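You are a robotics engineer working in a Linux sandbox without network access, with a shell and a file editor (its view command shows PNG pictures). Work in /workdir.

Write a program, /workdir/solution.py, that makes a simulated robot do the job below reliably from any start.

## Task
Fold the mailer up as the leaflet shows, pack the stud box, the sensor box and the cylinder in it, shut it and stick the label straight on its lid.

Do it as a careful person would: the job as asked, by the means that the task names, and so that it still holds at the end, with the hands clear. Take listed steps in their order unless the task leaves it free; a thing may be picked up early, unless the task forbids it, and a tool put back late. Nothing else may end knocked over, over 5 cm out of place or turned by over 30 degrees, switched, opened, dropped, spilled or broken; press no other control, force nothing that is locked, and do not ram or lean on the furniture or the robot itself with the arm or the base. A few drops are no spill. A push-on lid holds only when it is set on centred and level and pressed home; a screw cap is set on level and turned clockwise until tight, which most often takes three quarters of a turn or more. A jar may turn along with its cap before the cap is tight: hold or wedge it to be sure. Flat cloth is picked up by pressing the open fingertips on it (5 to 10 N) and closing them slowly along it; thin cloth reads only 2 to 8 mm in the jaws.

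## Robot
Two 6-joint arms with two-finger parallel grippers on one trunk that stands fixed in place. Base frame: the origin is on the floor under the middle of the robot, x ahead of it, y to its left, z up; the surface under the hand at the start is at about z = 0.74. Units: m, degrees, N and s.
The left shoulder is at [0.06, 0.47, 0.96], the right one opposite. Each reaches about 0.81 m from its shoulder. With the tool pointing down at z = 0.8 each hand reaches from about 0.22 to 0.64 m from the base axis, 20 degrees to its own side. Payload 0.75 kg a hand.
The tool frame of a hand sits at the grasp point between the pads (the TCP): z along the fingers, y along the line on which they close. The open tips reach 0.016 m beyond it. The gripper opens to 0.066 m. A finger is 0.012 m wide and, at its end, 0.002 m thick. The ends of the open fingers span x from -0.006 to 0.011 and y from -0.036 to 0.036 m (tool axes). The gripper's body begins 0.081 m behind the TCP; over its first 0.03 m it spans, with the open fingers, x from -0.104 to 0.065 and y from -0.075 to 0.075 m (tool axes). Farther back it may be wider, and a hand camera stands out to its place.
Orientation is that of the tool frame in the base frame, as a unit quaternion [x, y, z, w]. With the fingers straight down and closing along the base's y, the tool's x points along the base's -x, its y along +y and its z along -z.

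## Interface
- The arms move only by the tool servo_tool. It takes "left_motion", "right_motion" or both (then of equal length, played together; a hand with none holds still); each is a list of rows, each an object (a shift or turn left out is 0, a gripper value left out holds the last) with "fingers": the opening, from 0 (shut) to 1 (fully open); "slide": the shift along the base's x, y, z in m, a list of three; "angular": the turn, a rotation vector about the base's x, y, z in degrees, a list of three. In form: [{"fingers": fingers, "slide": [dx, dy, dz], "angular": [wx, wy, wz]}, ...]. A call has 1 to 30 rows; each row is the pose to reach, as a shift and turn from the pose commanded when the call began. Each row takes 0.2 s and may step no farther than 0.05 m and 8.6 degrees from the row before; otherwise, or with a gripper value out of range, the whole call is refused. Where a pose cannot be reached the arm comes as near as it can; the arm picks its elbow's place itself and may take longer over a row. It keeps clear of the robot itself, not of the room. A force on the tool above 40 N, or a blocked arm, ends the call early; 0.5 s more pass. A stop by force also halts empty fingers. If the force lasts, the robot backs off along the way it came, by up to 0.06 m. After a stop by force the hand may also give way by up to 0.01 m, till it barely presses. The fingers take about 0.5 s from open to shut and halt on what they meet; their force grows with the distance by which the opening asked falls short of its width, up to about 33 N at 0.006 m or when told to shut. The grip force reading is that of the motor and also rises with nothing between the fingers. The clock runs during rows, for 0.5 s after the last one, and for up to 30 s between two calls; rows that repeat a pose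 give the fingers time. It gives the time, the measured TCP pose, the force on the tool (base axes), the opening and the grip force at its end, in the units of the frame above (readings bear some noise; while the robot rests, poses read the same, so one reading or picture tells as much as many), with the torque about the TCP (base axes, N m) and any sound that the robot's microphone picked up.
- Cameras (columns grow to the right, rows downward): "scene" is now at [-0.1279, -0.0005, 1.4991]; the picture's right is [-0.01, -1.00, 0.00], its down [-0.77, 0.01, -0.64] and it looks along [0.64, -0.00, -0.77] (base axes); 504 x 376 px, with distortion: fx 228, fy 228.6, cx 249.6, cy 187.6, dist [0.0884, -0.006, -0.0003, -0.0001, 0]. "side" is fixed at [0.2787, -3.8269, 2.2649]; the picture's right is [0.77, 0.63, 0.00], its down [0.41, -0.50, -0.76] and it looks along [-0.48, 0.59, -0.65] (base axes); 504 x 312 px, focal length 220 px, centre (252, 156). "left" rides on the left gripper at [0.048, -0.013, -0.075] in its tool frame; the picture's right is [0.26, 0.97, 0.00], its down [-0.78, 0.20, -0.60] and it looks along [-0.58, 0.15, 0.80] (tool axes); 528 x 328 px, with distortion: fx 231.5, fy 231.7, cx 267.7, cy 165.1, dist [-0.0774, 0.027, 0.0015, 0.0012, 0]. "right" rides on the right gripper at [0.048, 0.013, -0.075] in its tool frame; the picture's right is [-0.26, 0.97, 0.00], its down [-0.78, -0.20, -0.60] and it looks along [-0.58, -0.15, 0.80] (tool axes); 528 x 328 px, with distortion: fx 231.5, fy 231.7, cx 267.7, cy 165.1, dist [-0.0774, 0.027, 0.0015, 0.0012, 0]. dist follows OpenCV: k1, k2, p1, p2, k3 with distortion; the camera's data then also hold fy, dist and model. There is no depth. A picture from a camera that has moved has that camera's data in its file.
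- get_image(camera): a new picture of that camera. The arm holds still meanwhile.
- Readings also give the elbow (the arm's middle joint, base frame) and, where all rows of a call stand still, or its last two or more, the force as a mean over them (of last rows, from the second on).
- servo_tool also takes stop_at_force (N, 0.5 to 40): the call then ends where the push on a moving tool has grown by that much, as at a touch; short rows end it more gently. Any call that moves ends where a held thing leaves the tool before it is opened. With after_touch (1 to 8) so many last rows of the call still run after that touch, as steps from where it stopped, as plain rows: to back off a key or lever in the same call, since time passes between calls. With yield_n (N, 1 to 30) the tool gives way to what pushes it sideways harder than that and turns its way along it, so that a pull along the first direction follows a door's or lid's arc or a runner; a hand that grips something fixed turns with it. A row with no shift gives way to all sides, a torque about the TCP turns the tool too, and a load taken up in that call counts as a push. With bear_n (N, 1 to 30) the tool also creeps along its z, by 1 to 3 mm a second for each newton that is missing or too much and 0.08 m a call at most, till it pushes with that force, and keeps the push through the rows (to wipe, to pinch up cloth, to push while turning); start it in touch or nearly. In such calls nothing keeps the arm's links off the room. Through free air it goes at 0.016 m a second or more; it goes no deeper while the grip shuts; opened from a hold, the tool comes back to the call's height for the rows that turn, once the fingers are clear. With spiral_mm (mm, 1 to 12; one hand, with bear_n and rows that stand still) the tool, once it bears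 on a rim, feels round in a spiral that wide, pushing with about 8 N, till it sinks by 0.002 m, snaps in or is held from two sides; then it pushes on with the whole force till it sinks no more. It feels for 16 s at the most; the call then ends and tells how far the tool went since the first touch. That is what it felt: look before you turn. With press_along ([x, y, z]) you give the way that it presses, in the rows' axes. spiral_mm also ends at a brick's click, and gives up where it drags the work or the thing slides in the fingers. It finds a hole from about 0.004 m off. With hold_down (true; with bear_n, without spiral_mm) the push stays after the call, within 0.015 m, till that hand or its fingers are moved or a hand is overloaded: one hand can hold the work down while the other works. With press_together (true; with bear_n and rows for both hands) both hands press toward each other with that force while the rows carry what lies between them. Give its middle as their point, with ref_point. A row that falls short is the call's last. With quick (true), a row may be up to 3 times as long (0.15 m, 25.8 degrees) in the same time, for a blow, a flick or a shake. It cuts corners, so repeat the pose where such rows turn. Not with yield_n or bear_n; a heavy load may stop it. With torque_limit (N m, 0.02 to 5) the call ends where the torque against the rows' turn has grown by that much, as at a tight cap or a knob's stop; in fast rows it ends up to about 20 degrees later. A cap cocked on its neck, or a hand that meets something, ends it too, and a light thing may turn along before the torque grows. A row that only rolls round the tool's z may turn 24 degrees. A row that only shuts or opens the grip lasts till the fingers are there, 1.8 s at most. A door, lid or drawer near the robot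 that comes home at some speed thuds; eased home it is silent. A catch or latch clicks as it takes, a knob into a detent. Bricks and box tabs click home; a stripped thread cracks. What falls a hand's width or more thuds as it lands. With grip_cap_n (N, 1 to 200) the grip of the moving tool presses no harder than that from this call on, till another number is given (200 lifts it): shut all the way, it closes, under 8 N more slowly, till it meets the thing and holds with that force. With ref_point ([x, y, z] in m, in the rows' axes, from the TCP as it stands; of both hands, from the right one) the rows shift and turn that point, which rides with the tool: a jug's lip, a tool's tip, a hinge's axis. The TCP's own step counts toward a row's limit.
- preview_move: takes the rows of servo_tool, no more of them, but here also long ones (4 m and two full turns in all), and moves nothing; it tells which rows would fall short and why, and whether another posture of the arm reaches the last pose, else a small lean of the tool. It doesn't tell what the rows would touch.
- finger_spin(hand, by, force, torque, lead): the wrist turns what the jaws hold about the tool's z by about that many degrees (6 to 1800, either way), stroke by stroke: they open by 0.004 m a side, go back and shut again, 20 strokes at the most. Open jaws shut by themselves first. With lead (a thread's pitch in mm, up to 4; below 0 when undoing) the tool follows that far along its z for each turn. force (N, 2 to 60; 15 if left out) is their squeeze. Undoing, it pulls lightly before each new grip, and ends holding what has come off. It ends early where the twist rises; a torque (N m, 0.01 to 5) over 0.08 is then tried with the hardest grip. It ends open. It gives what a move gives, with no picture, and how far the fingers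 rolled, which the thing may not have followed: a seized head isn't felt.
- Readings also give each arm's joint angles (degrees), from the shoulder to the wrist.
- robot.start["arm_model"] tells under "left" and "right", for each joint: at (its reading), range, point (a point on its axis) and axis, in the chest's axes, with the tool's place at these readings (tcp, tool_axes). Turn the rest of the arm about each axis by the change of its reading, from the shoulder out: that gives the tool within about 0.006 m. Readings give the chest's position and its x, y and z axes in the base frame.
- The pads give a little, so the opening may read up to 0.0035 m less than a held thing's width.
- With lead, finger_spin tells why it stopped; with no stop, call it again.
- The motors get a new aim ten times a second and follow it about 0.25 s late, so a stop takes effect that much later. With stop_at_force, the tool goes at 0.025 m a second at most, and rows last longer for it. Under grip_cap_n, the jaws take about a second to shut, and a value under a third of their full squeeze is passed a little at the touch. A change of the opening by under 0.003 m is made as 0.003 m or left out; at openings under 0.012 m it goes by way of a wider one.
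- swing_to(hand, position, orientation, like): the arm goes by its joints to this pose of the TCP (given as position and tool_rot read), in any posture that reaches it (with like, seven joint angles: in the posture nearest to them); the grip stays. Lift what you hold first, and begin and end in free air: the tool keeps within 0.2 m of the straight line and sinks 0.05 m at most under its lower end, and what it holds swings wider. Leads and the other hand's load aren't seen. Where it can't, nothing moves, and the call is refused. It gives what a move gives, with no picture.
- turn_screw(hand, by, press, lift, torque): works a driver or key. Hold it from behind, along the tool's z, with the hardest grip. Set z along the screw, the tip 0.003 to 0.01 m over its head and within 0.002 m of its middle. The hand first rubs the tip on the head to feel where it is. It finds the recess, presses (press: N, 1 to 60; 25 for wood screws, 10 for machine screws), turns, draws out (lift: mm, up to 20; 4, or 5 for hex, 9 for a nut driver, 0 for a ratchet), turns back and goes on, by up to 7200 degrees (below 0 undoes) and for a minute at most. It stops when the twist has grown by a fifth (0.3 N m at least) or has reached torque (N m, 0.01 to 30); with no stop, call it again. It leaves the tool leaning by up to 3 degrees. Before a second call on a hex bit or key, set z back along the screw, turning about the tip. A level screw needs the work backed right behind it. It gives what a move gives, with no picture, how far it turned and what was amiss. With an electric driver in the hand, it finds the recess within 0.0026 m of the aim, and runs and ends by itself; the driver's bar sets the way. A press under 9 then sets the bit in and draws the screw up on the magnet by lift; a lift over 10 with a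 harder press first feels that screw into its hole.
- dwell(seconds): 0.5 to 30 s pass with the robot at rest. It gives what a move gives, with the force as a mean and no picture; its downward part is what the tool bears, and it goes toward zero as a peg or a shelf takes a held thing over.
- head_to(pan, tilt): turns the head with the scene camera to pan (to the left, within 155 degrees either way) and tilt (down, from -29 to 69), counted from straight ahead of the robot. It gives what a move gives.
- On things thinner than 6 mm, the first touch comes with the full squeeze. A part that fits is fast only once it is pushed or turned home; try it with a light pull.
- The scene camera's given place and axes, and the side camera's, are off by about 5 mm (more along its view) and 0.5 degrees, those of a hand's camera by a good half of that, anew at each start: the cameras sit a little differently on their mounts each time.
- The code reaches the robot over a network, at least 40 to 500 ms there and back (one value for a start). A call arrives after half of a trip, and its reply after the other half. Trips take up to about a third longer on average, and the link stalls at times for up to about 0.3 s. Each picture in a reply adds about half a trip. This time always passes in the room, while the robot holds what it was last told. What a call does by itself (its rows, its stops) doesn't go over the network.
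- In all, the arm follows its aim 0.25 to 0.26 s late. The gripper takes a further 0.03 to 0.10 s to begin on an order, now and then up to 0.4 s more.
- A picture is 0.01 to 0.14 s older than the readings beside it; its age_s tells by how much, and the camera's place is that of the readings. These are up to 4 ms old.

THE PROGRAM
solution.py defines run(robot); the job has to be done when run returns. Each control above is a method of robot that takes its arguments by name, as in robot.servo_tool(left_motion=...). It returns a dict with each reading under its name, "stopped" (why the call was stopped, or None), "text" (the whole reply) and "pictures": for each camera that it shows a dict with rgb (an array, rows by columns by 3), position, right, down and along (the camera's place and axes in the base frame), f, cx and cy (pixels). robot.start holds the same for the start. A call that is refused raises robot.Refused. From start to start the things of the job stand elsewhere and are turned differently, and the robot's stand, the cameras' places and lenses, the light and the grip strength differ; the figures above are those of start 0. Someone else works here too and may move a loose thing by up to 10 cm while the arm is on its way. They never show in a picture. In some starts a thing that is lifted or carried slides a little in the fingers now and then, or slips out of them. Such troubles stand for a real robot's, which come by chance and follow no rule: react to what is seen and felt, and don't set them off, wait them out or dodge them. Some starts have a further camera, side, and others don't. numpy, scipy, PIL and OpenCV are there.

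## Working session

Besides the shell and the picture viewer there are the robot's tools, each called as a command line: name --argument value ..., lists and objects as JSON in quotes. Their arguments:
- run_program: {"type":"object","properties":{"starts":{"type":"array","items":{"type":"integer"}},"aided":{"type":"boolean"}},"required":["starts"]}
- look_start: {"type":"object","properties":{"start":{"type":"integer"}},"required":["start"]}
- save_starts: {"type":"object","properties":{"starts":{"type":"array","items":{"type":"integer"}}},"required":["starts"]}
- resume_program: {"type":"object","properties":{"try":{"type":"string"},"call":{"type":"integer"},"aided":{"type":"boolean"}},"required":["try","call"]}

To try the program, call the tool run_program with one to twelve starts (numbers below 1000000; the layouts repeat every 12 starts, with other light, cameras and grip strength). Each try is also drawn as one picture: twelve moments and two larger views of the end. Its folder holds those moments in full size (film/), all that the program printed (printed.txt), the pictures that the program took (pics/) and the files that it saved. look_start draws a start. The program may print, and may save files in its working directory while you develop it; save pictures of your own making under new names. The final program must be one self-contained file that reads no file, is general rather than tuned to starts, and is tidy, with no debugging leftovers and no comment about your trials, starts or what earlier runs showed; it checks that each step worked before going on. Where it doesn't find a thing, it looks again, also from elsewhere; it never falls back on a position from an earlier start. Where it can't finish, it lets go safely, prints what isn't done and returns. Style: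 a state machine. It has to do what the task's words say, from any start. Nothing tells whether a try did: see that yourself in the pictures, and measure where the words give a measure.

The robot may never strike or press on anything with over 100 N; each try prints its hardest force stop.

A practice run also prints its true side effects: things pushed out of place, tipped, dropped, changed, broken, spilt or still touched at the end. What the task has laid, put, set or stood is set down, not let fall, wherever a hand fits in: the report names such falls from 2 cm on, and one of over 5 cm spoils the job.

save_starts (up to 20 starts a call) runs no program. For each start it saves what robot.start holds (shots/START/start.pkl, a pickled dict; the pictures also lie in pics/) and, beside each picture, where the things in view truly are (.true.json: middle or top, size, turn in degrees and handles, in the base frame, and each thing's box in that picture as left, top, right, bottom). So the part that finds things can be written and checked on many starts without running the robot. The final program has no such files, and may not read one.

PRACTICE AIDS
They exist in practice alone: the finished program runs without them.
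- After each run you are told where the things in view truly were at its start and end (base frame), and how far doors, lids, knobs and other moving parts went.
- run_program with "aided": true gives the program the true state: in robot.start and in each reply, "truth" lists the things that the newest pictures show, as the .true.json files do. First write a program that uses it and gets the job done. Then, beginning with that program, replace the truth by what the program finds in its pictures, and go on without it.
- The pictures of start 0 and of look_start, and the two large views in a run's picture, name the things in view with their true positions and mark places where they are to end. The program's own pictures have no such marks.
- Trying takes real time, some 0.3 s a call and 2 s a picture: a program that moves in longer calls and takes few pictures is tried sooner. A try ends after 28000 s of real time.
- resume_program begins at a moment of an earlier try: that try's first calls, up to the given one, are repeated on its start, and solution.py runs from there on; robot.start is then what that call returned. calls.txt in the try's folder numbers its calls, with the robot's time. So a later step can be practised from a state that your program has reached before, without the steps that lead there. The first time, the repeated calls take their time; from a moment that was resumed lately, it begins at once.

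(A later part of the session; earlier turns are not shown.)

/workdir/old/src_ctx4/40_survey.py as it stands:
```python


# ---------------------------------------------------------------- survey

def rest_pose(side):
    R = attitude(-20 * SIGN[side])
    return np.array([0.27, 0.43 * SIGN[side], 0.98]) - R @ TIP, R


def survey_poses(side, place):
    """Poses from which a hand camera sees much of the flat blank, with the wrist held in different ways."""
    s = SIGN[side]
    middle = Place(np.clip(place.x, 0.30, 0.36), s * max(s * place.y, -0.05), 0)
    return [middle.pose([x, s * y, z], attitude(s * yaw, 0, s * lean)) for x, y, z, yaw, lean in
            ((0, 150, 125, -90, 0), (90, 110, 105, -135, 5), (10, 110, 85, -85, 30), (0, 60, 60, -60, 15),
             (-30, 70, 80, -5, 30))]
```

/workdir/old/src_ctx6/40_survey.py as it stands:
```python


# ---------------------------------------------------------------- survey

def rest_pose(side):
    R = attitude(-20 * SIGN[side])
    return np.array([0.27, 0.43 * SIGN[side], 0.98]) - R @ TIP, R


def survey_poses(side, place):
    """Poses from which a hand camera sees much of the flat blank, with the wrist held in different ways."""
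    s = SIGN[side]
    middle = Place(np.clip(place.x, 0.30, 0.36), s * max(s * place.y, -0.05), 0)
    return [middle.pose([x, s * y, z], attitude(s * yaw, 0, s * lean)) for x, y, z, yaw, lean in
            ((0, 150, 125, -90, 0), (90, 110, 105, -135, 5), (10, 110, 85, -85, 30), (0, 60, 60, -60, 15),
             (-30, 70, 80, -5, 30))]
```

```bash
cd /workdir; cat src/27_bench.py src/40_survey.py src/50_hand.py
```

```text
# ---------------------------------------------------------------- what stands on the bench, and ways round it

ITEMS = {'stud box': (85, 50, 18), 'sensor box': (95, 40, 16), 'cylinder': (80, 32, 16)}     # sizes in mm
LABEL = (76, 100)                             # along and across the feeder
FEEDER = ((-14.3, 103.7), (-60, 60), (0, 75))     # its extent from the middle of the label that it offers
SURROUNDINGS = {'deck': ((-300, 160), (-900, 900), (0, 185)), 'bench': ((-300, 1200), (-900, 900), (-300, 0)),
                'wall': ((0, 1200), (635, 900), (0, 900)), 'leaflet': ((660, 1200), (-550, 150), (0, 280)),
                'clutter': ((350, 1200), (-900, -460), (0, 80))}


class Thing:
    def __init__(self, place=None):
        self.place = place


def block(place, extent, R=np.eye(3), t=np.zeros(3)):
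    """The middle, axes and half sizes of a block, from its extent in a frame on a thing."""
    low, high = np.array(extent, float).T
    return place.world(R @ (low + high) / 2 + t), place.R @ R, (high - low) / 2 * MM


class Bench:
    """Where the things are believed to be."""

    def __init__(self):
        self.mailer, self.label = Thing(), Thing()
        self.items = {name: Thing() for name in ITEMS}
        self.feeder = None
        self.folds = {name: 0.0 for name in PANELS}

    def blocks(self, without=()):
        blocks = {name: block(Place(0, 0, 0), extent) for name, extent in SURROUNDINGS.items()}
        if self.feeder:
            blocks['feeder'] = block(self.feeder, FEEDER)
        if self.label.place:
            blocks['label'] = block(self.label.place, ((-38, 38), (-50, 50), (74, 76)))
        for name, (length, width, height) in ITEMS.items():
            if self.items[name].place:
                blocks[name] = block(self.items[name].place, ((-length / 2, length / 2), (-width / 2, width / 2), (0, height)))
        if self.mailer.place:
            for name, frame in panel_frames(self.folds).items():
                outline = np.array(PANELS[name][3])
                blocks[name] = block(self.mailer.place, [*zip(outline.min(0), outline.max(0)), (0, CARD)], *frame)
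        return {name: b for name, b in blocks.items() if name not in without}


def gaps(middles, radii, blocks):
    """The gaps between spheres and blocks, with the blocks along the last axis."""
    centres, axes, halves = map(np.array, zip(*blocks.values()))
    beyond = np.abs(np.einsum('...bi,bij->...bj', middles[..., None, :] - centres, axes)) - halves
    return np.linalg.norm(np.maximum(beyond, 0), axis=-1) + np.minimum(beyond.max(-1), 0) - radii[:, None]


class Router:
    """Finds ways for one arm through free air."""

    def __init__(self, hands, side, blocks, opening):
        self.arm, self.blocks, self.opening = hands[side], blocks, opening
        other = hands['left' if side == 'right' else 'right']
        self.other = other.spheres(other.q, other.width)

    def room(self, postures):
        """For each posture the least gap to each block, and last to the other arm."""
        middles, radii = self.arm.spheres(postures, self.opening)
        apart = np.linalg.norm(middles[:, :, None] - self.other[0][0], axis=-1) - radii[:, None] - self.other[1]
        return np.c_[gaps(middles, radii, self.blocks).min(1), apart.min((1, 2)) - 5 * MM]

    @staticmethod
    def leg(a, b):
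        n = int(max(np.abs(b - a) / np.radians([3.5, 3.5, 5, 7, 7, 8]))) + 1
        return a + (b - a) * (np.arange(1, n + 1) / n)[:, None]

    def detours(self, q):
        """Postures near q with the hand drawn back, raised or moved to its own side."""
        p, R = self.arm.pose(q)
        found = [q]
        for back, up, out in itertools.product((0, 0.06), (0, 0.06, 0.14), (0, 0.07, 0.15)):
            if back or up or out:
                via, fine = self.arm.solve(p - back * R[:, 2] + [0, out * SIGN[self.arm.side], up], R, q)
                found += [via] * fine
        return found

    def route(self, start, goal, margin=20 * MM):
        """Rows of motor angles from one posture to another; near the ends, what room they have will do."""
        ends = self.room([start, goal])
        anchors = self.arm.spheres([start, goal], self.opening)[0]

        def free(a, b):
            rows = np.vstack([self.leg(a, (a + b) / 2), self.leg((a + b) / 2, b)])
            away = np.linalg.norm(self.arm.spheres(rows, self.opening)[0][:, None] - anchors, axis=-1).max(-1)
            need = np.minimum((ends + 0.12 * away[..., None]).min(1) - 3 * MM, margin)
            return bool(np.all(self.room(rows) >= need))

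        if free(start, goal):
            return list(self.leg(start, goal))
        firsts = [q for q in self.detours(start) if free(start, q)]
        lasts = [q for q in self.detours(goal) if free(q, goal)]
        rest = self.arm.reach(*rest_pose(self.arm.side))
        ways = [(start, a, b, goal) for a in firsts for b in lasts] + [(start, a, rest, b, goal) for a in firsts for b in lasts]
        for way in sorted(ways, key=lambda w: np.abs(np.diff(w, axis=0) * [2, 2, 2, 1, 1, 0.5]).max(1).sum()):
            if all(free(a, b) for a, b in zip(way[1:-2], way[2:-1])):
                return [q for a, b in zip(way, way[1:]) if a is not b for q in self.leg(a, b)]
        raise Trouble('the %s hand finds no free way' % self.arm.side)


def rest_pose(side):
    R = attitude(-20 * SIGN[side])
    return np.array([0.27, 0.43 * SIGN[side], 0.98]) - R @ TIP, R


def survey_poses(side, place):
    """Poses from which a hand camera sees much of the flat blank, with the wrist held in different ways."""
    s = SIGN[side]
    middle = Place(np.clip(place.x, 0.30, 0.36), s * max(s * place.y, -0.05), 0)
    return [middle.pose([x, s * y, z], attitude(s * yaw, 0, s * lean)) for x, y, z, yaw, lean in
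            ((0, 150, 125, -90, 0), (90, 110, 105, -135, 5), (10, 110, 85, -85, 30), (0, 60, 60, -60, 15),
             (-30, 70, 80, -5, 30))]


# ---------------------------------------------------------------- hands at a thing

NO_LOAD = np.zeros(3)
OUTWARD = np.array([0.0, 1.0])
MIRROR = {side: np.diag([1.0, SIGN[side], 1.0]) for side in SIDES}


def pad(axes, toward, opening):
    """The tip of the pad, in the tool frame, of the finger that lies toward a direction."""
    return TIP + [0, np.sign(axes[:, 1] @ np.r_[toward, 0][:3]) * opening * MM / 2, 0]


class Hand:
    """One hand, or both alike, moved in the frame of a thing: in mm, mirrored so that Y points to the hand's side."""

    def __init__(self, hands, bench, thing, *sides):
        self.hands, self.bench, self.thing, self.sides = hands, bench, thing, sides
        self.side, self.arm = sides[0], hands[sides[0]]

    def at(self, thing):
        return Hand(self.hands, self.bench, thing, *self.sides)

    def pose(self, point, axes, at=TIP, side=None):
        m = MIRROR[side or self.side]
        return self.thing.place.pose(m @ point, m @ axes @ m, m @ at)

    def where(self, at=TIP):
        m = MIRROR[self.side]
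        return m @ self.thing.place.local(self.arm.tip(m @ at))

    def axes(self):
        m = MIRROR[self.side]
        return m @ self.thing.place.R.T @ self.arm.pose(self.arm.goal)[1] @ m

    def opening(self):
        return min(self.hands[side].width for side in self.sides) / MM

    def play(self, plans, openings=None, load=None, **options):
        fingers = None if openings is None else dict.fromkeys(plans, np.asarray(openings) * MM)
        loads = None if load is None else {s: np.asarray(load, float) @ MIRROR[s] @ self.thing.place.R.T for s in plans}
        self.hands.play(plans, fingers, loads, **options)

    def stay(self, rows, **options):
        self.play({side: [self.hands[side].goal] * rows for side in self.sides}, **options)

    def trace(self, steps, at, speed):
        return self.hands.trace({s: [self.pose(step[0], step[1], at, s) for step in steps] for s in self.sides}, speed * MM)

    def go(self, *steps, at=TIP, opening=None, speed=120, **options):
        """Moves the tool's point `at` through (point, tool axes) steps, bearing a load or loads in turn."""
        self.play(self.trace(steps, at, speed)[0], opening, **options)

    def sweep(self, *steps, speed=60, **options):
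        """Moves through (point, tool axes, opening) steps, with the fingers keeping pace."""
        plans, counts = self.trace(steps, TIP, speed)
        openings = np.interp(np.arange(1, sum(counts) + 1), np.cumsum([0] + counts), [self.opening()] + [s[2] for s in steps])
        self.play(plans, openings, **options)

    def shift(self, *shifts, opening=None, speed=120, **options):
        """Moves through shifts from where the hand is meant to be, without turning."""
        paths = {}
        for side in self.sides:
            p, R = self.hands[side].pose(self.hands[side].goal)
            paths[side] = [(p + self.thing.place.R @ MIRROR[side] @ shift * MM, R) for shift in shifts]
        self.play(self.hands.trace(paths, speed * MM)[0], opening, **options)

    def back_off(self, distance, **options):
        self.shift(-distance * self.axes()[:, 2], **options)

    def travel(self, point, axes, opening=None, at=TIP, **options):
        """Goes through free air, round whatever is in the way."""
        for side in self.sides:
            self.travel_to(side, self.pose(point, axes, at, side), opening, **options)

    def travel_to(self, side, pose, opening=None, **options):
        arm = self.hands[side]
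        goal = arm.reach(*pose)
        if goal is None:
            raise Trouble('the %s hand cannot reach %s' % (side, np.round(pose[0], 3)))
        router = Router(self.hands, side, self.bench.blocks(), max(arm.width, (opening or 0) * MM))
        self.play({side: router.route(arm.goal, goal)}, opening, **options)

    def grip(self, opening, cap=200, rows=0):
        """Sets the opening: at once, or little by little over so many rows."""
        self.stay(max(rows, 3), openings=np.linspace(self.opening(), opening, rows + 1)[1:] if rows else opening, grip_cap_n=cap)

    def settle(self):
        self.hands.settle(self.sides)

    def press(self, load):
        """From a pose that just touches: bears on the work with a force, without sliding."""
        self.stay(3, load=load)

    def relax(self):
        """Takes the load off where the hand is."""
        self.play({side: [self.hands[side].q.copy()] for side in self.sides}, load=NO_LOAD)

    def pin(self, x, y, axes, opening, load=(0, 0, -10)):
        """Pins the card to the bench with the fingertips."""
        self.go(([x, y, 30], axes), ([x, y, 12], axes), opening=opening)
        self.settle()
        self.go(([x, y, CARD + 1], axes), speed=30)
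        self.press(load)

    def let_go(self, *shifts):
        self.relax()
        self.shift([0, 0, 8], *shifts)

    def lift_edge(self, edge, outward, axes, opening, steps, loads):
        """Slides a fingertip along the bench against an edge of the card, and carries that edge through the steps.

        The pull of the bench is eased off slowly, so that the finger is hard against the edge before it rises."""
        edge, out, at = np.r_[edge, 0], np.r_[outward, 0], pad(axes, outward, opening)
        self.travel(edge + 6 * out + [0, 0, 50], axes, opening, at)
        self.go((edge + 6 * out + [0, 0, 9], axes), at=at)
        self.settle()
        self.go((edge + 6 * out, axes), at=at, speed=20, load=[NO_LOAD, [0, 0, -3]])
        self.go((edge - out, axes), at=at, speed=12, load=[*loads[0][:2], -3])
        self.go(steps[0], at=at, load=loads[0], stride=1.2 * MM)
        self.go(*steps[1:], at=at, speed=80, load=loads[1:])
```

```bash
cd /workdir; cat src/60_fold.py src/65_pack.py
```

```text
# ---------------------------------------------------------------- folding the end walls

AHEAD = np.array([1.0, 0.0])
BACK_FOOT = np.array([56.5, 86, CARD / 2])        # points on the creases of the flat blank
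LID_HINGE = np.array([119.5, 100, CARD / 2])
FRONT_FOOT = np.array([-56.5, -52, CARD / 2])


def strut(outward, angles, push, lift):
    """The loads with which a fingertip carries a caught edge round its crease."""
    return np.array([polar(NO_LOAD, outward, -push, a) + polar(NO_LOAD, outward, lift, a + 90) for a in angles])


def lift_lid(hand):
    """Catches the flat lid at its corner and bends it up, so that it stays clear of the bench."""
    edge, outward, axes = np.array([218.5, 101]), unit([163, 58]), rot('z', 30) @ attitude(-90, 9, 12)
    at, angles = pad(axes, outward, 38), range(4, 77, 4)
    hand.lift_edge(edge, outward, axes, 38, [(polar(LID_HINGE, AHEAD, 97, a), rot('y', -0.2 * a) @ axes) for a in angles],
                   strut(AHEAD, angles, 5, 2) - [0, 1.5, 0])
    hand.go(*[(polar(LID_HINGE + [0, y, 0], AHEAD, r, a), rot('y', -15) @ axes) for r, a, y in ((99, 68, 1), (135, 68, 7))],
            at=at, load=[NO_LOAD] * 5)


def lid_axes(angle, steep=65, tilt=0):
    """Tool axes for a finger on either face of the lid, which stands at an angle to the bench."""
    return rot('y', -angle) @ rot('z', -steep) @ rot('x', tilt) @ pointing([0, -1, 0], [-1, 0, 0])


def at_lid(back, lid, x=204, y=86, lift=0, twist=0, **slant):
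    return on_panel('lid', {'back': back, 'lid': lid}, x, y, lift), lid_axes(back + lid - twist, **slant)


def pinch_lid(hand, lid):
    """Slips one finger under the lifted lid's corner and takes that corner by its faces."""
    hand.travel(*at_lid(0, lid, 235, 165, 70, steep=35, tilt=30), 66)
    hand.go(at_lid(0, lid, 230, 150, 10, steep=35, tilt=30), at_lid(0, lid, 205, 105, 10, steep=35, tilt=30),
            at_lid(8, 52, 205, 100, 25, steep=45, tilt=15), at_lid(15, 62, 203, 86, 15))
    hand.grip(0, rows=5)


def raise_back_wall(hand):
    """Pulls the pinched lid taut and tips it back, so that the wall under it swings up and over."""
    hand.go(*[(polar(BACK_FOOT, AHEAD, radius, angle), lid_axes(slope)) for angle, radius, slope in
              ((62, 148, 72), (66, 155, 55), (70, 155, 45), (74, 151, 40), (82, 140, 42))], speed=80)
    hand.go(at_lid(110, -60, twist=10), at_lid(128, -68, twist=5), at_lid(138, -72), speed=80)


def crease_back_wall(hand):
    """Bends the wall as far as its ears allow, so that it stays nearly upright."""
    hand.go(at_lid(138, -72), speed=80)
    hand.go(at_lid(150, -84), speed=80, load=[0, 0, -10])
    hand.hands.dwell(10)
    hand.go(at_lid(138, -78), speed=80, load=NO_LOAD)
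    hand.go(at_lid(120, -68), at_lid(100, -55), at_lid(85, -48), speed=80)
    hand.grip(45)
    hand.go(at_lid(85, -48, 220, 170))


def lift_front_wall(hand):
    """Catches the rim of the flat front wall and bends it up, so that it stays clear of the bench."""
    axes, angles = attitude(-100, -10, 8), range(5, 71, 5)
    at = pad(axes, -AHEAD, 42)
    hand.lift_edge([-119.5, -52], -AHEAD, axes, 42, [(polar(FRONT_FOOT, -AHEAD, 61, a), axes) for a in angles],
                   strut(-AHEAD, angles, 5.5, 2))
    hand.go(*[(polar(FRONT_FOOT, -AHEAD, r, a), axes) for r, a in ((62, 45), (74, 30), (90, 45))], at=at, load=[NO_LOAD] * 5)


def push_front_wall(hand, *steps, push=0.0):
    """Moves a fingertip round the front wall's crease, through (radius, angle) steps."""
    def axes(angle):
        return attitude(*[np.interp(angle, [20, 100], ends) for ends in ((-90, -70), (-11, -32), (12, 15))])

    hand.go(*[(polar(FRONT_FOOT, -AHEAD, r, a), axes(a)) for r, a in steps], at=pad(axes(0), -AHEAD, 18), opening=18,
            speed=80, load=strut(-AHEAD, [a for _, a in steps], 0, push))


def nudge_front_wall(hand):
    """Pushes the standing front wall upright; the friction in its crease keeps it there."""
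    axes = attitude(-90, -25, 20)
    hand.travel([-95, 50, 85], axes, 0)
    hand.go(([-92, 50, 50], axes))
    hand.go(([-50, 50, 50], axes), ([-88, 50, 55], axes), ([-92, 55, 90], axes), speed=60)


def at_back_wall(angle, out=0):
    """Fingers astride the back wall's end, low down and from the side."""
    axes = rot('y', 90 - angle) @ attitude(-90, 0, 54)
    return on_panel('back', {'back': angle}, 70.5, 80) - out * axes[:, 2], axes


# ---------------------------------------------------------------- folding the side walls

SIDE_FOOT = np.array([0, 98.2, CARD / 2])
SIDE_RIDGE = np.array([0, 168.1, CARD / 2])


def on_inner_wall(outer, rolled, depth):
    """A point on the far face of the left inner wall, `depth` from its crease; `rolled` is both upper creases' sum."""
    top = min(0.7 * rolled, 90)
    return on_panel('left inner', {'left outer': outer, 'left top': top, 'left inner': rolled - top}, 0, 168.1 + depth, -2)


def fold_ear(hand, end, wall, wall_pushed):
    """Bends an ear far inward with the shut fingers, so that it stays in."""
    s, name = (1 if end == 'back' else -1), 'left %s ear' % end

    def touch(angle):
        folds = {end: np.interp(angle, [-20, 50, 120], [wall, *wall_pushed]), name: angle}
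        return (on_panel(name, folds, s * 90, 135, -5),
                attitude(-90, np.interp(angle, [0, 60, 150], [-12 * (s < 0), 0, -8 * s]), 35))

    point, axes = touch(-40)
    hand.travel(point + [0, 20, 50], axes, 0)
    hand.go((point, axes))
    hand.go(*[touch(a) for a in (-20, 0, 20, 40, 60, 75, 90, 105, 120, 130, 140, 152)], speed=80)
    hand.hands.dwell(3)
    point, axes = touch(65)
    hand.go(*[touch(a) for a in (130, 110, 90, 70)], (point + [0, 40, 25], axes), (point + [0, 45, 50], axes))


def astride(lean=0):
    """Tool axes for a finger on either side of a side wall, with the wrist leaning outward and away from the lid."""
    return rot('y', -12) @ attitude(0, 0, lean)


def lift_inner_wall(hand):
    """Catches the rim of a flat inner wall and bends it up, so that it stays clear of the bench."""
    axes, centre, angles = attitude(0, 0, 11), SIDE_RIDGE - [0, 1.5, 0], range(4, 81, 4)
    at = pad(axes, OUTWARD, 42)
    hand.lift_edge([0, 230], OUTWARD, axes, 42, [(polar(centre, OUTWARD, 60.5, a), axes) for a in angles],
                   strut(OUTWARD, angles, 5, 2))
    hand.go(*[(polar(centre, OUTWARD, r, a), axes) for r, a in ((62, 65), (66, 50), (85, 48))], at=at, load=[NO_LOAD] * 5)


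def pinch_inner_wall(hand, angle):
    """Takes the lifted inner wall by its faces."""
    axes, point = astride(25), polar(SIDE_RIDGE, OUTWARD, 35, angle)
    hand.travel(point - 55 * axes[:, 2], axes, 44)
    hand.go((point, axes))
    hand.sweep((polar(SIDE_RIDGE, OUTWARD, 35, 65), axes, 0), speed=15)


def crease_side_wall(hand):
    """Stands the side up by the pinched inner wall, then clamps the top strip and bends the crease under it."""
    hand.go(*[(polar(polar(SIDE_FOOT, OUTWARD, 69, a), OUTWARD, 35, 65 + a / 3.6), astride(25 - a / 3.6))
              for a in range(10, 91, 10)], speed=70)
    hand.grip(0, cap=4)
    hand.go(([0, 98, 63], astride()), speed=40, load=[[0, 0, -6]] * 6)
    hand.grip(0)
    hand.go(*[(polar(SIDE_FOOT, OUTWARD, 63, a), astride(lean)) for a, lean in
              ((75, -3), (60, -6), (45, -9), (30, -12), (12, -15), (30, -12), (45, -9), (60, -6), (75, -3), (88, 0),
               (70, 5), (50, 10))], speed=70, load=[NO_LOAD] * 12)
    hand.grip(44)
    hand.back_off(85)


def roll_side_wall(hand):
    """One finger pushes the inner wall up and over while the other backs the outer wall."""
    def touch(outer, rolled, depth, lean, opening=None):
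        axes, inner = astride(lean), on_inner_wall(outer, rolled, depth)
        opening = (100.2 - inner[1]) / axes[1, 1] if opening is None else opening
        return inner + axes[:, 1] * opening / 2, axes, opening

    point, axes, _ = touch(45, 50, 24, 30, 20)
    hand.travel(point + [0, 45, 60], axes, 20)
    hand.go((point + [0, 40, 0], axes))
    hand.sweep(*[touch(*step) for step in ((45, 50, 24, 30, 20), (60, 54, 24, 30, 30), (75, 58, 24, 30, 45), (88, 64, 24, 30, 50),
                                           (90, 76, 26, 30, 46), (90, 90, 29, 28), (90, 105, 32, 22), (90, 120, 34, 14),
                                           (90, 135, 37, 7), (90, 148, 42, 0))])


def squeeze_side_wall(hand):
    """Squeezes the double wall low down, which brings its tabs over their slots."""
    hand.sweep(([0, 83, 17], astride(), 36), speed=30)
    hand.sweep(([0, 95, 17], astride(), 0), speed=12)


def wipe_side_wall(hand):
    """Strokes the lightly held double wall downward, which draws its tabs into their slots."""
    hand.grip(30)
    hand.go(([0, 95, 28], astride()))
    hand.settle()
    hand.grip(0, cap=6, rows=6)
    hand.go(([0, 95, 8], astride()), speed=20, load=[0, 0, -10])
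    hand.relax()


def seat_side_wall(hand):
    """Presses on the top of the double wall."""
    hand.grip(30)
    hand.go(([0, 95, 85], astride()))
    hand.go(([0, 94, 80], astride()), opening=0)
    hand.settle()
    hand.go(([0, 94, 66], astride()), speed=30)
    hand.press([0, 0, -15])
    hand.let_go([0, 0, 40])


def hold_side_wall(hand):
    """Takes a finished side wall by its faces."""
    hand.travel([0, 95, 100], astride(), 34)
    hand.go(([0, 95, 36], astride()))
    hand.settle()
    hand.grip(0, rows=5)


# ---------------------------------------------------------------- the things to pack

BERTHS = {'stud box': (-4, 0), 'sensor box': (52, -13), 'cylinder': (-56, 13)}     # Y in the mailer, and the hand's lean


def outline(name, place):
    """Points round the rim of an item, on the bench."""
    length, width, _ = ITEMS[name]
    return place.world([[x * length / 2, y * width / 2, 0] for x in (-1, -0.5, 0, 0.5, 1) for y in (-1, 0, 1)])


def distance_to_blank(name, place, mailer):
    return min(-cv2.pointPolygonTest(BLANK, (float(x), float(y)), True) for x, y, _ in mailer.local(outline(name, place)))


def distance_to_items(bench, name, place):
    others = {n: b for n, b in bench.blocks().items() if n in ITEMS and n != name}
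    points = outline(name, place) + [0, 0, 8 * MM]
    return gaps(points, np.zeros(len(points)), others).min() / MM if others else np.inf


def choose_item_grasp(hand, name):
    """The room (m) of the best way to take an item by its long sides; the point along it, and the tool axes."""
    place, blocks = hand.thing.place, hand.bench.blocks(without=[name, 'bench'])
    best = (-np.inf, None, None)
    for yaw, lean, x in itertools.product((0, 180), (0, -12, 12), (0, -12, 12)):
        axes = attitude(yaw, lean)
        postures = [hand.arm.reach(*hand.pose([x, 0, z], axes)) for z in (7, 80)]
        if all(q is not None and abs(q[5]) < np.radians(160) for q in postures):
            room = gaps(*hand.arm.spheres(postures, (ITEMS[name][1] + 15) * MM), blocks)[:, 1:].min()
            handiness = abs(wrap(place.angle + yaw)) / 90 + abs(lean) / 4 + abs(x) / 3
            best = max(best, (min(room, 12 * MM) - handiness * 0.5 * MM, x, axes), key=lambda b: b[0])
    if best[1] is None:
        raise Trouble('the %s is out of reach' % name)
    return best


def cargo_spheres(name, x):
    length, width, _ = ITEMS[name]
    return np.array([(TIP[0] / MM - x + f * length / 2, y * (width / 2 - 8), 14, 12)
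                     for f in (-0.85, -0.3, 0.3, 0.85) for y in (-1, 1)]) * MM
```

```bash
cd /workdir; cat src/70_shut.py src/75_label.py; cat dev/harness.py dev/a1.py build.sh
```

```text
# ---------------------------------------------------------------- shutting the lid

def on_lid(lid, point, axes):
    """A point and tool axes that are given on the flat blank, as they are with the lid at an angle."""
    R, t = panel_frames({'back': 90, 'lid': lid})['lid']
    return R @ point + t, R @ axes


def beside(lean, tilt, yaw=0):
    """Tool axes on the flat blank: the wrist leans outward, then swings toward the flap."""
    return rot('x', -lean) @ attitude(yaw, tilt)


WING_CREASE = np.array([185, 87, CARD / 2])
FLAP_CREASE = np.array([229.5, 55, CARD / 2])


def flap_pose(lid, flap, out=0):
    axes = rot('y', -flap) @ beside(90, 12 - flap / 12, 180)
    return on_lid(lid, polar(FLAP_CREASE, [1, 0], 40, flap) - out * axes[:, 2], axes)


def wedge(lid, flap, depth, out=0, tilt=22):
    """Fingers astride the edge between lid and flap, from the side; they hold the flap at the given angle."""
    axes, half = rot('y', 90 - flap / 2) @ beside(90, tilt, 180), np.radians(90 - flap / 2)
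    point = polar([229.5, 62, CARD / 2], [1, 0], depth, 90 + flap / 2) - out * axes[:, 2]
    return (*on_lid(lid, point, axes), min(2 * (depth + 5) * np.tan(half) + CARD / np.cos(half), 66))


def fold_flap(hand, lid):
    """Takes the tuck flap from the side and bends it far over."""
    hand.travel(*flap_pose(lid, 0, 100), 60)
    hand.go(flap_pose(lid, 0))
    hand.grip(0, rows=5)
    if hand.opening() > 1:
        hand.go(*[flap_pose(lid, flap) for flap in (25, 50, 75, 100, 120, 138, 110, 75)])
    hand.grip(30)
    hand.back_off(100)


def bend_wings(hand, lid):
    """Takes flat wings by their faces and bends them till they stay half up."""
    def wing(angle, radius=20, lean=None):
        return on_lid(lid, polar(WING_CREASE, OUTWARD, radius, angle), beside(90 - angle if lean is None else lean, 12))

    hand.travel(*wing(20, 130, 65), 60)
    hand.go(wing(10, 70, 65), wing(20, 22, 65), speed=100)
    hand.grip(0, rows=5)
    hand.go(*[wing(angle) for angle in (40, 60, 82, 60, 45)], speed=100)
    hand.grip(40)
    hand.go(wing(45, 100), speed=100)


def squeeze_wings(hand, lid):
    """Squeezes half-raised wings flat onto the lid; they spring back to upright."""
    def side(y, height):
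        return on_lid(lid, [180, y, height], beside(88, 20))

    def over(angle):
        _, y, height = polar(WING_CREASE, OUTWARD, 38, angle)
        height = max(height + 1, 4)
        return (*side(y, (height - 3) / 2), height + 3)

    hand.travel(*side(175, 15), 32)
    hand.go(side(140, 10), speed=100)
    hand.sweep(*[over(angle) for angle in (45, 60, 90, 110, 130, 145, 160)], (*side(48, 3), 0))
    hand.hands.dwell(1)
    hand.sweep(over(150), over(120), over(90), (*side(135, 20), 45), (*side(185, 20), 45), speed=100)


def swing_lid(hand, lid):
    """Brings the lid over with the flap held in, till the flap's rim is behind the front wall."""
    hand.travel(*wedge(lid - 2, 72, 12, 100)[:2], 66)
    hand.go(wedge(lid - 2, 72, 12)[:2])
    hand.sweep(*[wedge(*step) for step in ((lid, 75, 14), (-35, 85, 16), (-20, 95, 17), (0, 108, 17), (20, 116, 17),
                                           (35, 116, 17), (50, 116, 17), (60, 116, 17), (71, 112, 17))], speed=100)


def on_lid_top(lid):
    return on_lid(lid, [205, 25, -1], DOWN)[0], attitude(-90, 0, 25)


# ---------------------------------------------------------------- the label

LID_TOP = 66.0                                # height of the shut lid in mm
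LABEL_GOAL = (0, -20)                         # where the leaflet shows the label's middle on the shut mailer
LABEL_GRIP = np.array([-26, 34, 0.0])         # where the fingertips take it, on the part that overhangs the feeder


class LabelGrasp:
    """A way to take the label from the hand's own side, with one finger over it and one under it."""

    def __init__(self, side, heading, pitch, flip):
        self.side, self.heading, self.pitch, self.flip = side, heading, pitch, flip
        self.point = LABEL_GRIP.copy()

    def step(self, height, pitch=None, back=0):
        """Point and tool axes in the label's frame."""
        along = rot('z', -self.heading) @ rot('y', self.pitch if pitch is None else pitch) @ [1, 0, 0]
        return self.point + [0, 0, height] - back * along, pointing(along, self.flip * np.cross(along, [0, 0, 1]))

    def taking(self):
        return [self.step(75, back=55), self.step(75), self.step(135)]

    def laying(self):
        return [self.step(LID_TOP + height, pitch, back) for height, pitch, back in
                ((80, 10, 0), (45, 8, -4), (32, 8, -4), (22, 10, -2), (13, 14, 0), (5, 24, 0), (16, 24, 27), (55, 24, 75))]


def label_goal(mailer):
    return Place(*mailer.world([*LABEL_GOAL, 0])[:2], mailer.angle)


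def choose_label_grasp(hands, bench):
    """The handiest way to take the label that also lets it be laid on the lid."""
    grasps = [LabelGrasp(*g) for g in itertools.product(SIDES, range(60, 111, 5), (22, 30, 38), (1, -1))]
    blocks, goal = bench.blocks(without=['label', *PANELS]), Thing(label_goal(bench.mailer.place))
    for grasp in sorted(grasps, key=lambda g: abs(g.heading - 75) + 2 * g.pitch + 30 * (g.side == 'left') - g.flip):
        hand = Hand(hands, bench, bench.label, grasp.side)
        poses = [hand.pose(*s) for s in grasp.taking()] + [hand.at(goal).pose(*s) for s in grasp.laying()[::2]]
        postures = [hand.arm.reach(*pose) for pose in poses]
        if all(q is not None and q[4] > np.radians(12) and abs(q[3]) < np.radians(160) and abs(q[5]) < np.radians(160)
               for q in postures) and gaps(*hand.arm.spheres(postures, 24 * MM), blocks).min() > -3 * MM:
            return grasp
    raise Trouble('there is no way to take the label')


# ================= development harness
import pickle, os, time, traceback
np.set_printoptions(precision=1, suppress=True, linewidth=200)
TRUE={'back wall':'back','front wall':'front','lid':'lid','tuck flap':'flap','outer wall':'outer','wall top':'top','inner wall':'inner','lid wing':'wing'}
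def short(n): return ''.join(w[0] for w in n.split()).capitalize() if ' ' in n else n[:2]
LOG=[None]
def log(*a):
    if LOG[0] is None: LOG[0]=open('log.txt','w')
    print(*a,file=LOG[0],flush=True)
class Spy:
    def __init__(s,robot,n=0): s.r=robot; s.start=robot.start; s.Refused=robot.Refused; s.n=n; s.truth={}; s.fresh={}; s.note(robot.start); s.t=0
    def note(s,r):
        if 'truth' in r:
            s.fresh={t['name']:t for t in r['truth']}; s.truth.update(s.fresh)
        s.t=r.get('time_s',getattr(s,'t',0))
    def __getattr__(s,k):
        f=getattr(s.r,k)
        def g(**kw):
            s.n+=1; r=f(**kw); s.note(r)
            if 'text' in r:
                for l in r['text'].split('\n'):
                    if not l.startswith(('left_','right_','chest','head','time','taken','truth')) and 'allow a turn' not in l: log('   [%d] %s'%(s.n,l[:170]))
            return r
        return g
OFF=[0,0]
def tplace(t,turn=0): return Place(t['centre'][0]+OFF[0],t['centre'][1]+OFF[1],wrap(t['yaw']+turn))
def tc(t): return np.array(t['centre'])+[*OFF,0]
def tfolds(truth):
    o={}
    for n,t in truth.items():
        if 'now' in t and n.startswith('mailer '):
            n=n[7:]; p=''
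            if n.startswith(('left','right')): p,n=n.split(' ',1); p+=' '
            o[p+TRUE.get(n,n)]=t['now']
    return o
LAST={}
def tell(job,tag=''):
    H=job.hands; spy=H.robot; place=job.mailer.place; s=''
    if place is None: return log(spy.n,tag)
    m=spy.fresh.get('mailer')
    if m: s='m(%.0f,%.0f,%.0f,a%.0f,t%.0f)'%(*place.local(tc(m)),wrap(m['yaw']+90-place.angle),m['tilt'])
    f=tfolds(spy.truth); ch={k:v for k,v in f.items() if abs(v-LAST.get(k,0))>=2}; LAST.update(ch)
    log('%d %s'%(spy.n,tag),s,' '.join('%s=%.0f'%(short(k),v) for k,v in sorted(ch.items())),'|',
          ' '.join('%s(%.0f,%.0f,%.0f)e(%.0f,%.0f,%.0f)f(%.0f,%.0f,%.0f)w%.0f'%(h[0],*place.local(H[h].tip()),*(H[h].miss()@place.R*1000),*(H[h].force@place.R),H[h].width*1000) for h in MOVED))
MOVED=[]
def dump(job,tag,views,extra=None):
    b=job.bench; spy=job.hands.robot
    P=lambda p:p and (p.x,p.y,p.angle)
    pickle.dump(dict(tag=tag,n=spy.n,views=views,truth=dict(spy.truth),mailer=P(b.mailer.place),folds=dict(b.folds),label=P(b.label.place),
        items={k:P(v.place) for k,v in b.items.items()},arms={h:(a.q,a.cal,a.width,a.load) for h,a in job.hands.arms.items()},extra=extra),open('see_%04d.pkl'%spy.n,'wb'))
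def raw(job,camera):
    p=job.hands.robot.get_image(camera=camera)['pictures'][camera]
    return (camera,{k:(np.asarray(v,np.uint8) if k=='rgb' else v) for k,v in p.items()},list(job.hands.robot.fresh))
class TrueEyes:
    """stands in for Eyes: takes the same pictures, but answers from the truth"""
    job=None
    def __init__(s,hands,bench): s.hands,s.bench=hands,bench; s.S=[]
    def things(s):
        t=s.hands.robot.truth
        for n in ITEMS:
            if n in t and n not in s.job.packed: s.bench.items[n].place=s.near(tplace(t[n]),s.bench.items[n].place)
    def near(s,p,old):
        a=old.angle if old else 0; return Place(p.x,p.y,a+wrap(p.angle-a,180))
    def see_bench(s):
        v=raw(s.job,'scene'); dump(s.job,'bench',[v]); t=s.hands.robot.truth
        s.bench.mailer.place=find_blank(View(v[1])); s.things(); s.bench.feeder=s.bench.label.place=tplace(t['label'],90)
    def sight(s,side):
        v=raw(s.job,side); dump(s.job,'sight',[v]); s.S.append((View(v[1],s.hands[side]),0))
    def calibrate(s):
        p=s.bench.mailer.place; out=calibrate(s.hands.arms,s.S,[p],[p]); s.S=[]; s.bench.mailer.place=out[0][0]; s.things()
        t=tplace(s.hands.robot.truth['mailer'],90); log('cal',p,out,t); OFF[:]=out[0][0].x-t.x,out[0][0].y-t.y; s.things()
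    def see_all(s):
        s.see_mailer([]); s.things()
    def see_mailer(s,parts):
        V=[raw(s.job,c) for c in ('left','right','scene')]; dump(s.job,'mailer',V,parts); tell(s.job,'SEE '+','.join(map(short,parts)))
        t=s.hands.robot.truth; s.bench.mailer.place=tplace(t['mailer'],90); seen=set(sum([v[2] for v in V],[]))
        s.bench.folds.update(tfolds({k:v for k,v in t.items() if k in seen}))
        miss=[p for p in parts if p not in tfolds({k:v for k,v in t.items() if k in seen})]
        if miss: log('    not in truth:',miss)
    def see_item(s,name,side):
        V=[raw(s.job,side)]; dump(s.job,'item',V,name); s.things(); log('   item',name,s.bench.items[name].place,name in V[0][2])
    def see_packed(s,name):
        V=[raw(s.job,'left')]; dump(s.job,'packed',V,name); t=s.hands.robot.truth[name]
        log('   packed',name,s.bench.mailer.place.local(tc(t)),wrap(t['yaw']-s.bench.mailer.place.angle,180),t['tilt'],name in V[0][2])
    def see_label(s,side=None):
        V=[raw(s.job,c) for c in ([side] if side else [])+['scene']]; dump(s.job,'label',V,side)
        s.bench.feeder=s.bench.label.place=tplace(s.hands.robot.truth['label'],90); log('   label',s.bench.label.place)
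    def see_held_label(s,grasp):
        V=[raw(s.job,c) for c in (grasp.side,'scene')]; dump(s.job,'held',V,vars(grasp)); t=s.hands.robot.truth['label']
        log('   held',vars(grasp),s.bench.label.place.local(tc(t)),t['yaw']+90-s.bench.label.place.angle,t['tilt'])
def freeze(o):
    if isinstance(o,(Place,Thing,Arm,Bench,LabelGrasp)): return ('@',type(o).__name__,freeze(vars(o)))
    if isinstance(o,dict): return {k:freeze(v) for k,v in o.items()}
    if isinstance(o,list): return [freeze(v) for v in o]
    return o
def thaw(o):
    if isinstance(o,tuple) and len(o)==3 and isinstance(o[0],str) and o[0]=='@':
        x=object.__new__(globals()[o[1]]); vars(x).update(thaw(o[2])); return x
    if isinstance(o,dict): return {k:thaw(v) for k,v in o.items()}
    if isinstance(o,list): return [thaw(v) for v in o]
    return o
def save(job,state):
    keep={k:v for k,v in vars(job).items() if k not in('hands','bench','eyes','mailer','folds','left','right','both')}
    eyes={k:v for k,v in vars(job.eyes).items() if k not in('hands','bench','S','sightings')}
    pickle.dump(freeze(dict(state=state,n=job.hands.robot.n,arms=job.hands.arms,bench=job.bench,keep=keep,eyes=eyes,clicks=job.hands.clicks,off=OFF,truth=job.hands.robot.truth,sig=sig(job.hands.reply))),open('ck_%04d.pkl'%job.hands.robot.n,'wb'))
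def sig(r): return tuple(r['left_position'])+tuple(r['right_position'])
def make(robot,eyes):
    """a job, from the checkpoint that matches the moment if there is one"""
    import glob
    global Eyes
    if eyes: Eyes=eyes
    job=Job(Spy(robot)); state='survey'; TrueEyes.job=job
    if robot.start.get('time_s',1)>0.5 and RESUME:
        for f in glob.glob('/workdir/runs/%s*/ck_%04d.pkl'%RESUME):
            d=thaw(pickle.load(open(f,'rb'))); state=d['state']; job.hands.robot.n=d['n']; job.hands.clicks=d['clicks']; OFF[:]=d.get('off',[0,0]); job.troubles={}
            job.hands.robot.truth={**d['truth'],**job.hands.robot.truth}
            for h in SIDES: vars(job.hands[h]).update(vars(d['arms'][h]))
            b=d['bench']; job.mailer.place=b.mailer.place; job.folds.update(b.folds)
            vars(job.bench).update({k:v for k,v in vars(b).items() if k not in('mailer','folds')}); vars(job).update(d['keep']); vars(job.eyes).update(d['eyes'])
    play=Hands.play
    def played(self,plans,*a,**k):
        MOVED[:]=list(plans); who=[f.name for f in traceback.extract_stack()[:-1] if f.name not in('play','played','stay','<lambda>','go','move','shift')][-2:]
        w=''
        if job.mailer.place:
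            B=job.bench.blocks(['bench','label',*PANELS])
            for h,plan in plans.items():
                g=gaps(*self[h].spheres(plan,self[h].width),B).min((0,1))
                w+=''.join(' !%s:%s %.0f'%(h[0],n,x*1000) for n,x in zip(B,g) if x<-.004 and not (n in ITEMS and ('item' in ''.join(who) or 'room' in ''.join(who) or 'pack' in ''.join(who))))
        try: play(self,plans,*a,**k)
        finally:
            if w or 'settle' not in who: tell(job,'.'.join(who)+w)
    Hands.play=played
    return job,state
RESUME=None
def drive(job,state,stop='done',retry=('make room','pack')):
    path=[]; t0=time.time()
    try:
        while state not in('done',stop):
            save(job,state); log('=== %s call %d t=%.0f'%(state,job.hands.robot.n,job.hands.robot.t)); path.append('%s@%d'%(state,job.hands.robot.n))
            if len(path)>40: raise Trouble('loop')
            state=job.step(state) if retry and (retry is True or state in retry) else getattr(job,state.replace(' ','_'))()
        save(job,state); path.append('%s@%d'%(state,job.hands.robot.n))
    except Exception as e:
        log(traceback.format_exc()); path.append('FAIL@%d %r'%(job.hands.robot.n,e))
        for c in ('scene','left','right'): job.hands.robot.get_image(camera=c)
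    print(' '.join(path[-4:]),'t=%.0f real=%.0f'%(job.hands.robot.t,time.time()-t0))
def run(robot):
    drive(*make(robot,TrueEyes))
#!/bin/bash
cd /workdir; cat src/*.py dev/harness.py "$1" > solution.py && python3 -c "import ast;ast.parse(open('solution.py').read())"
```

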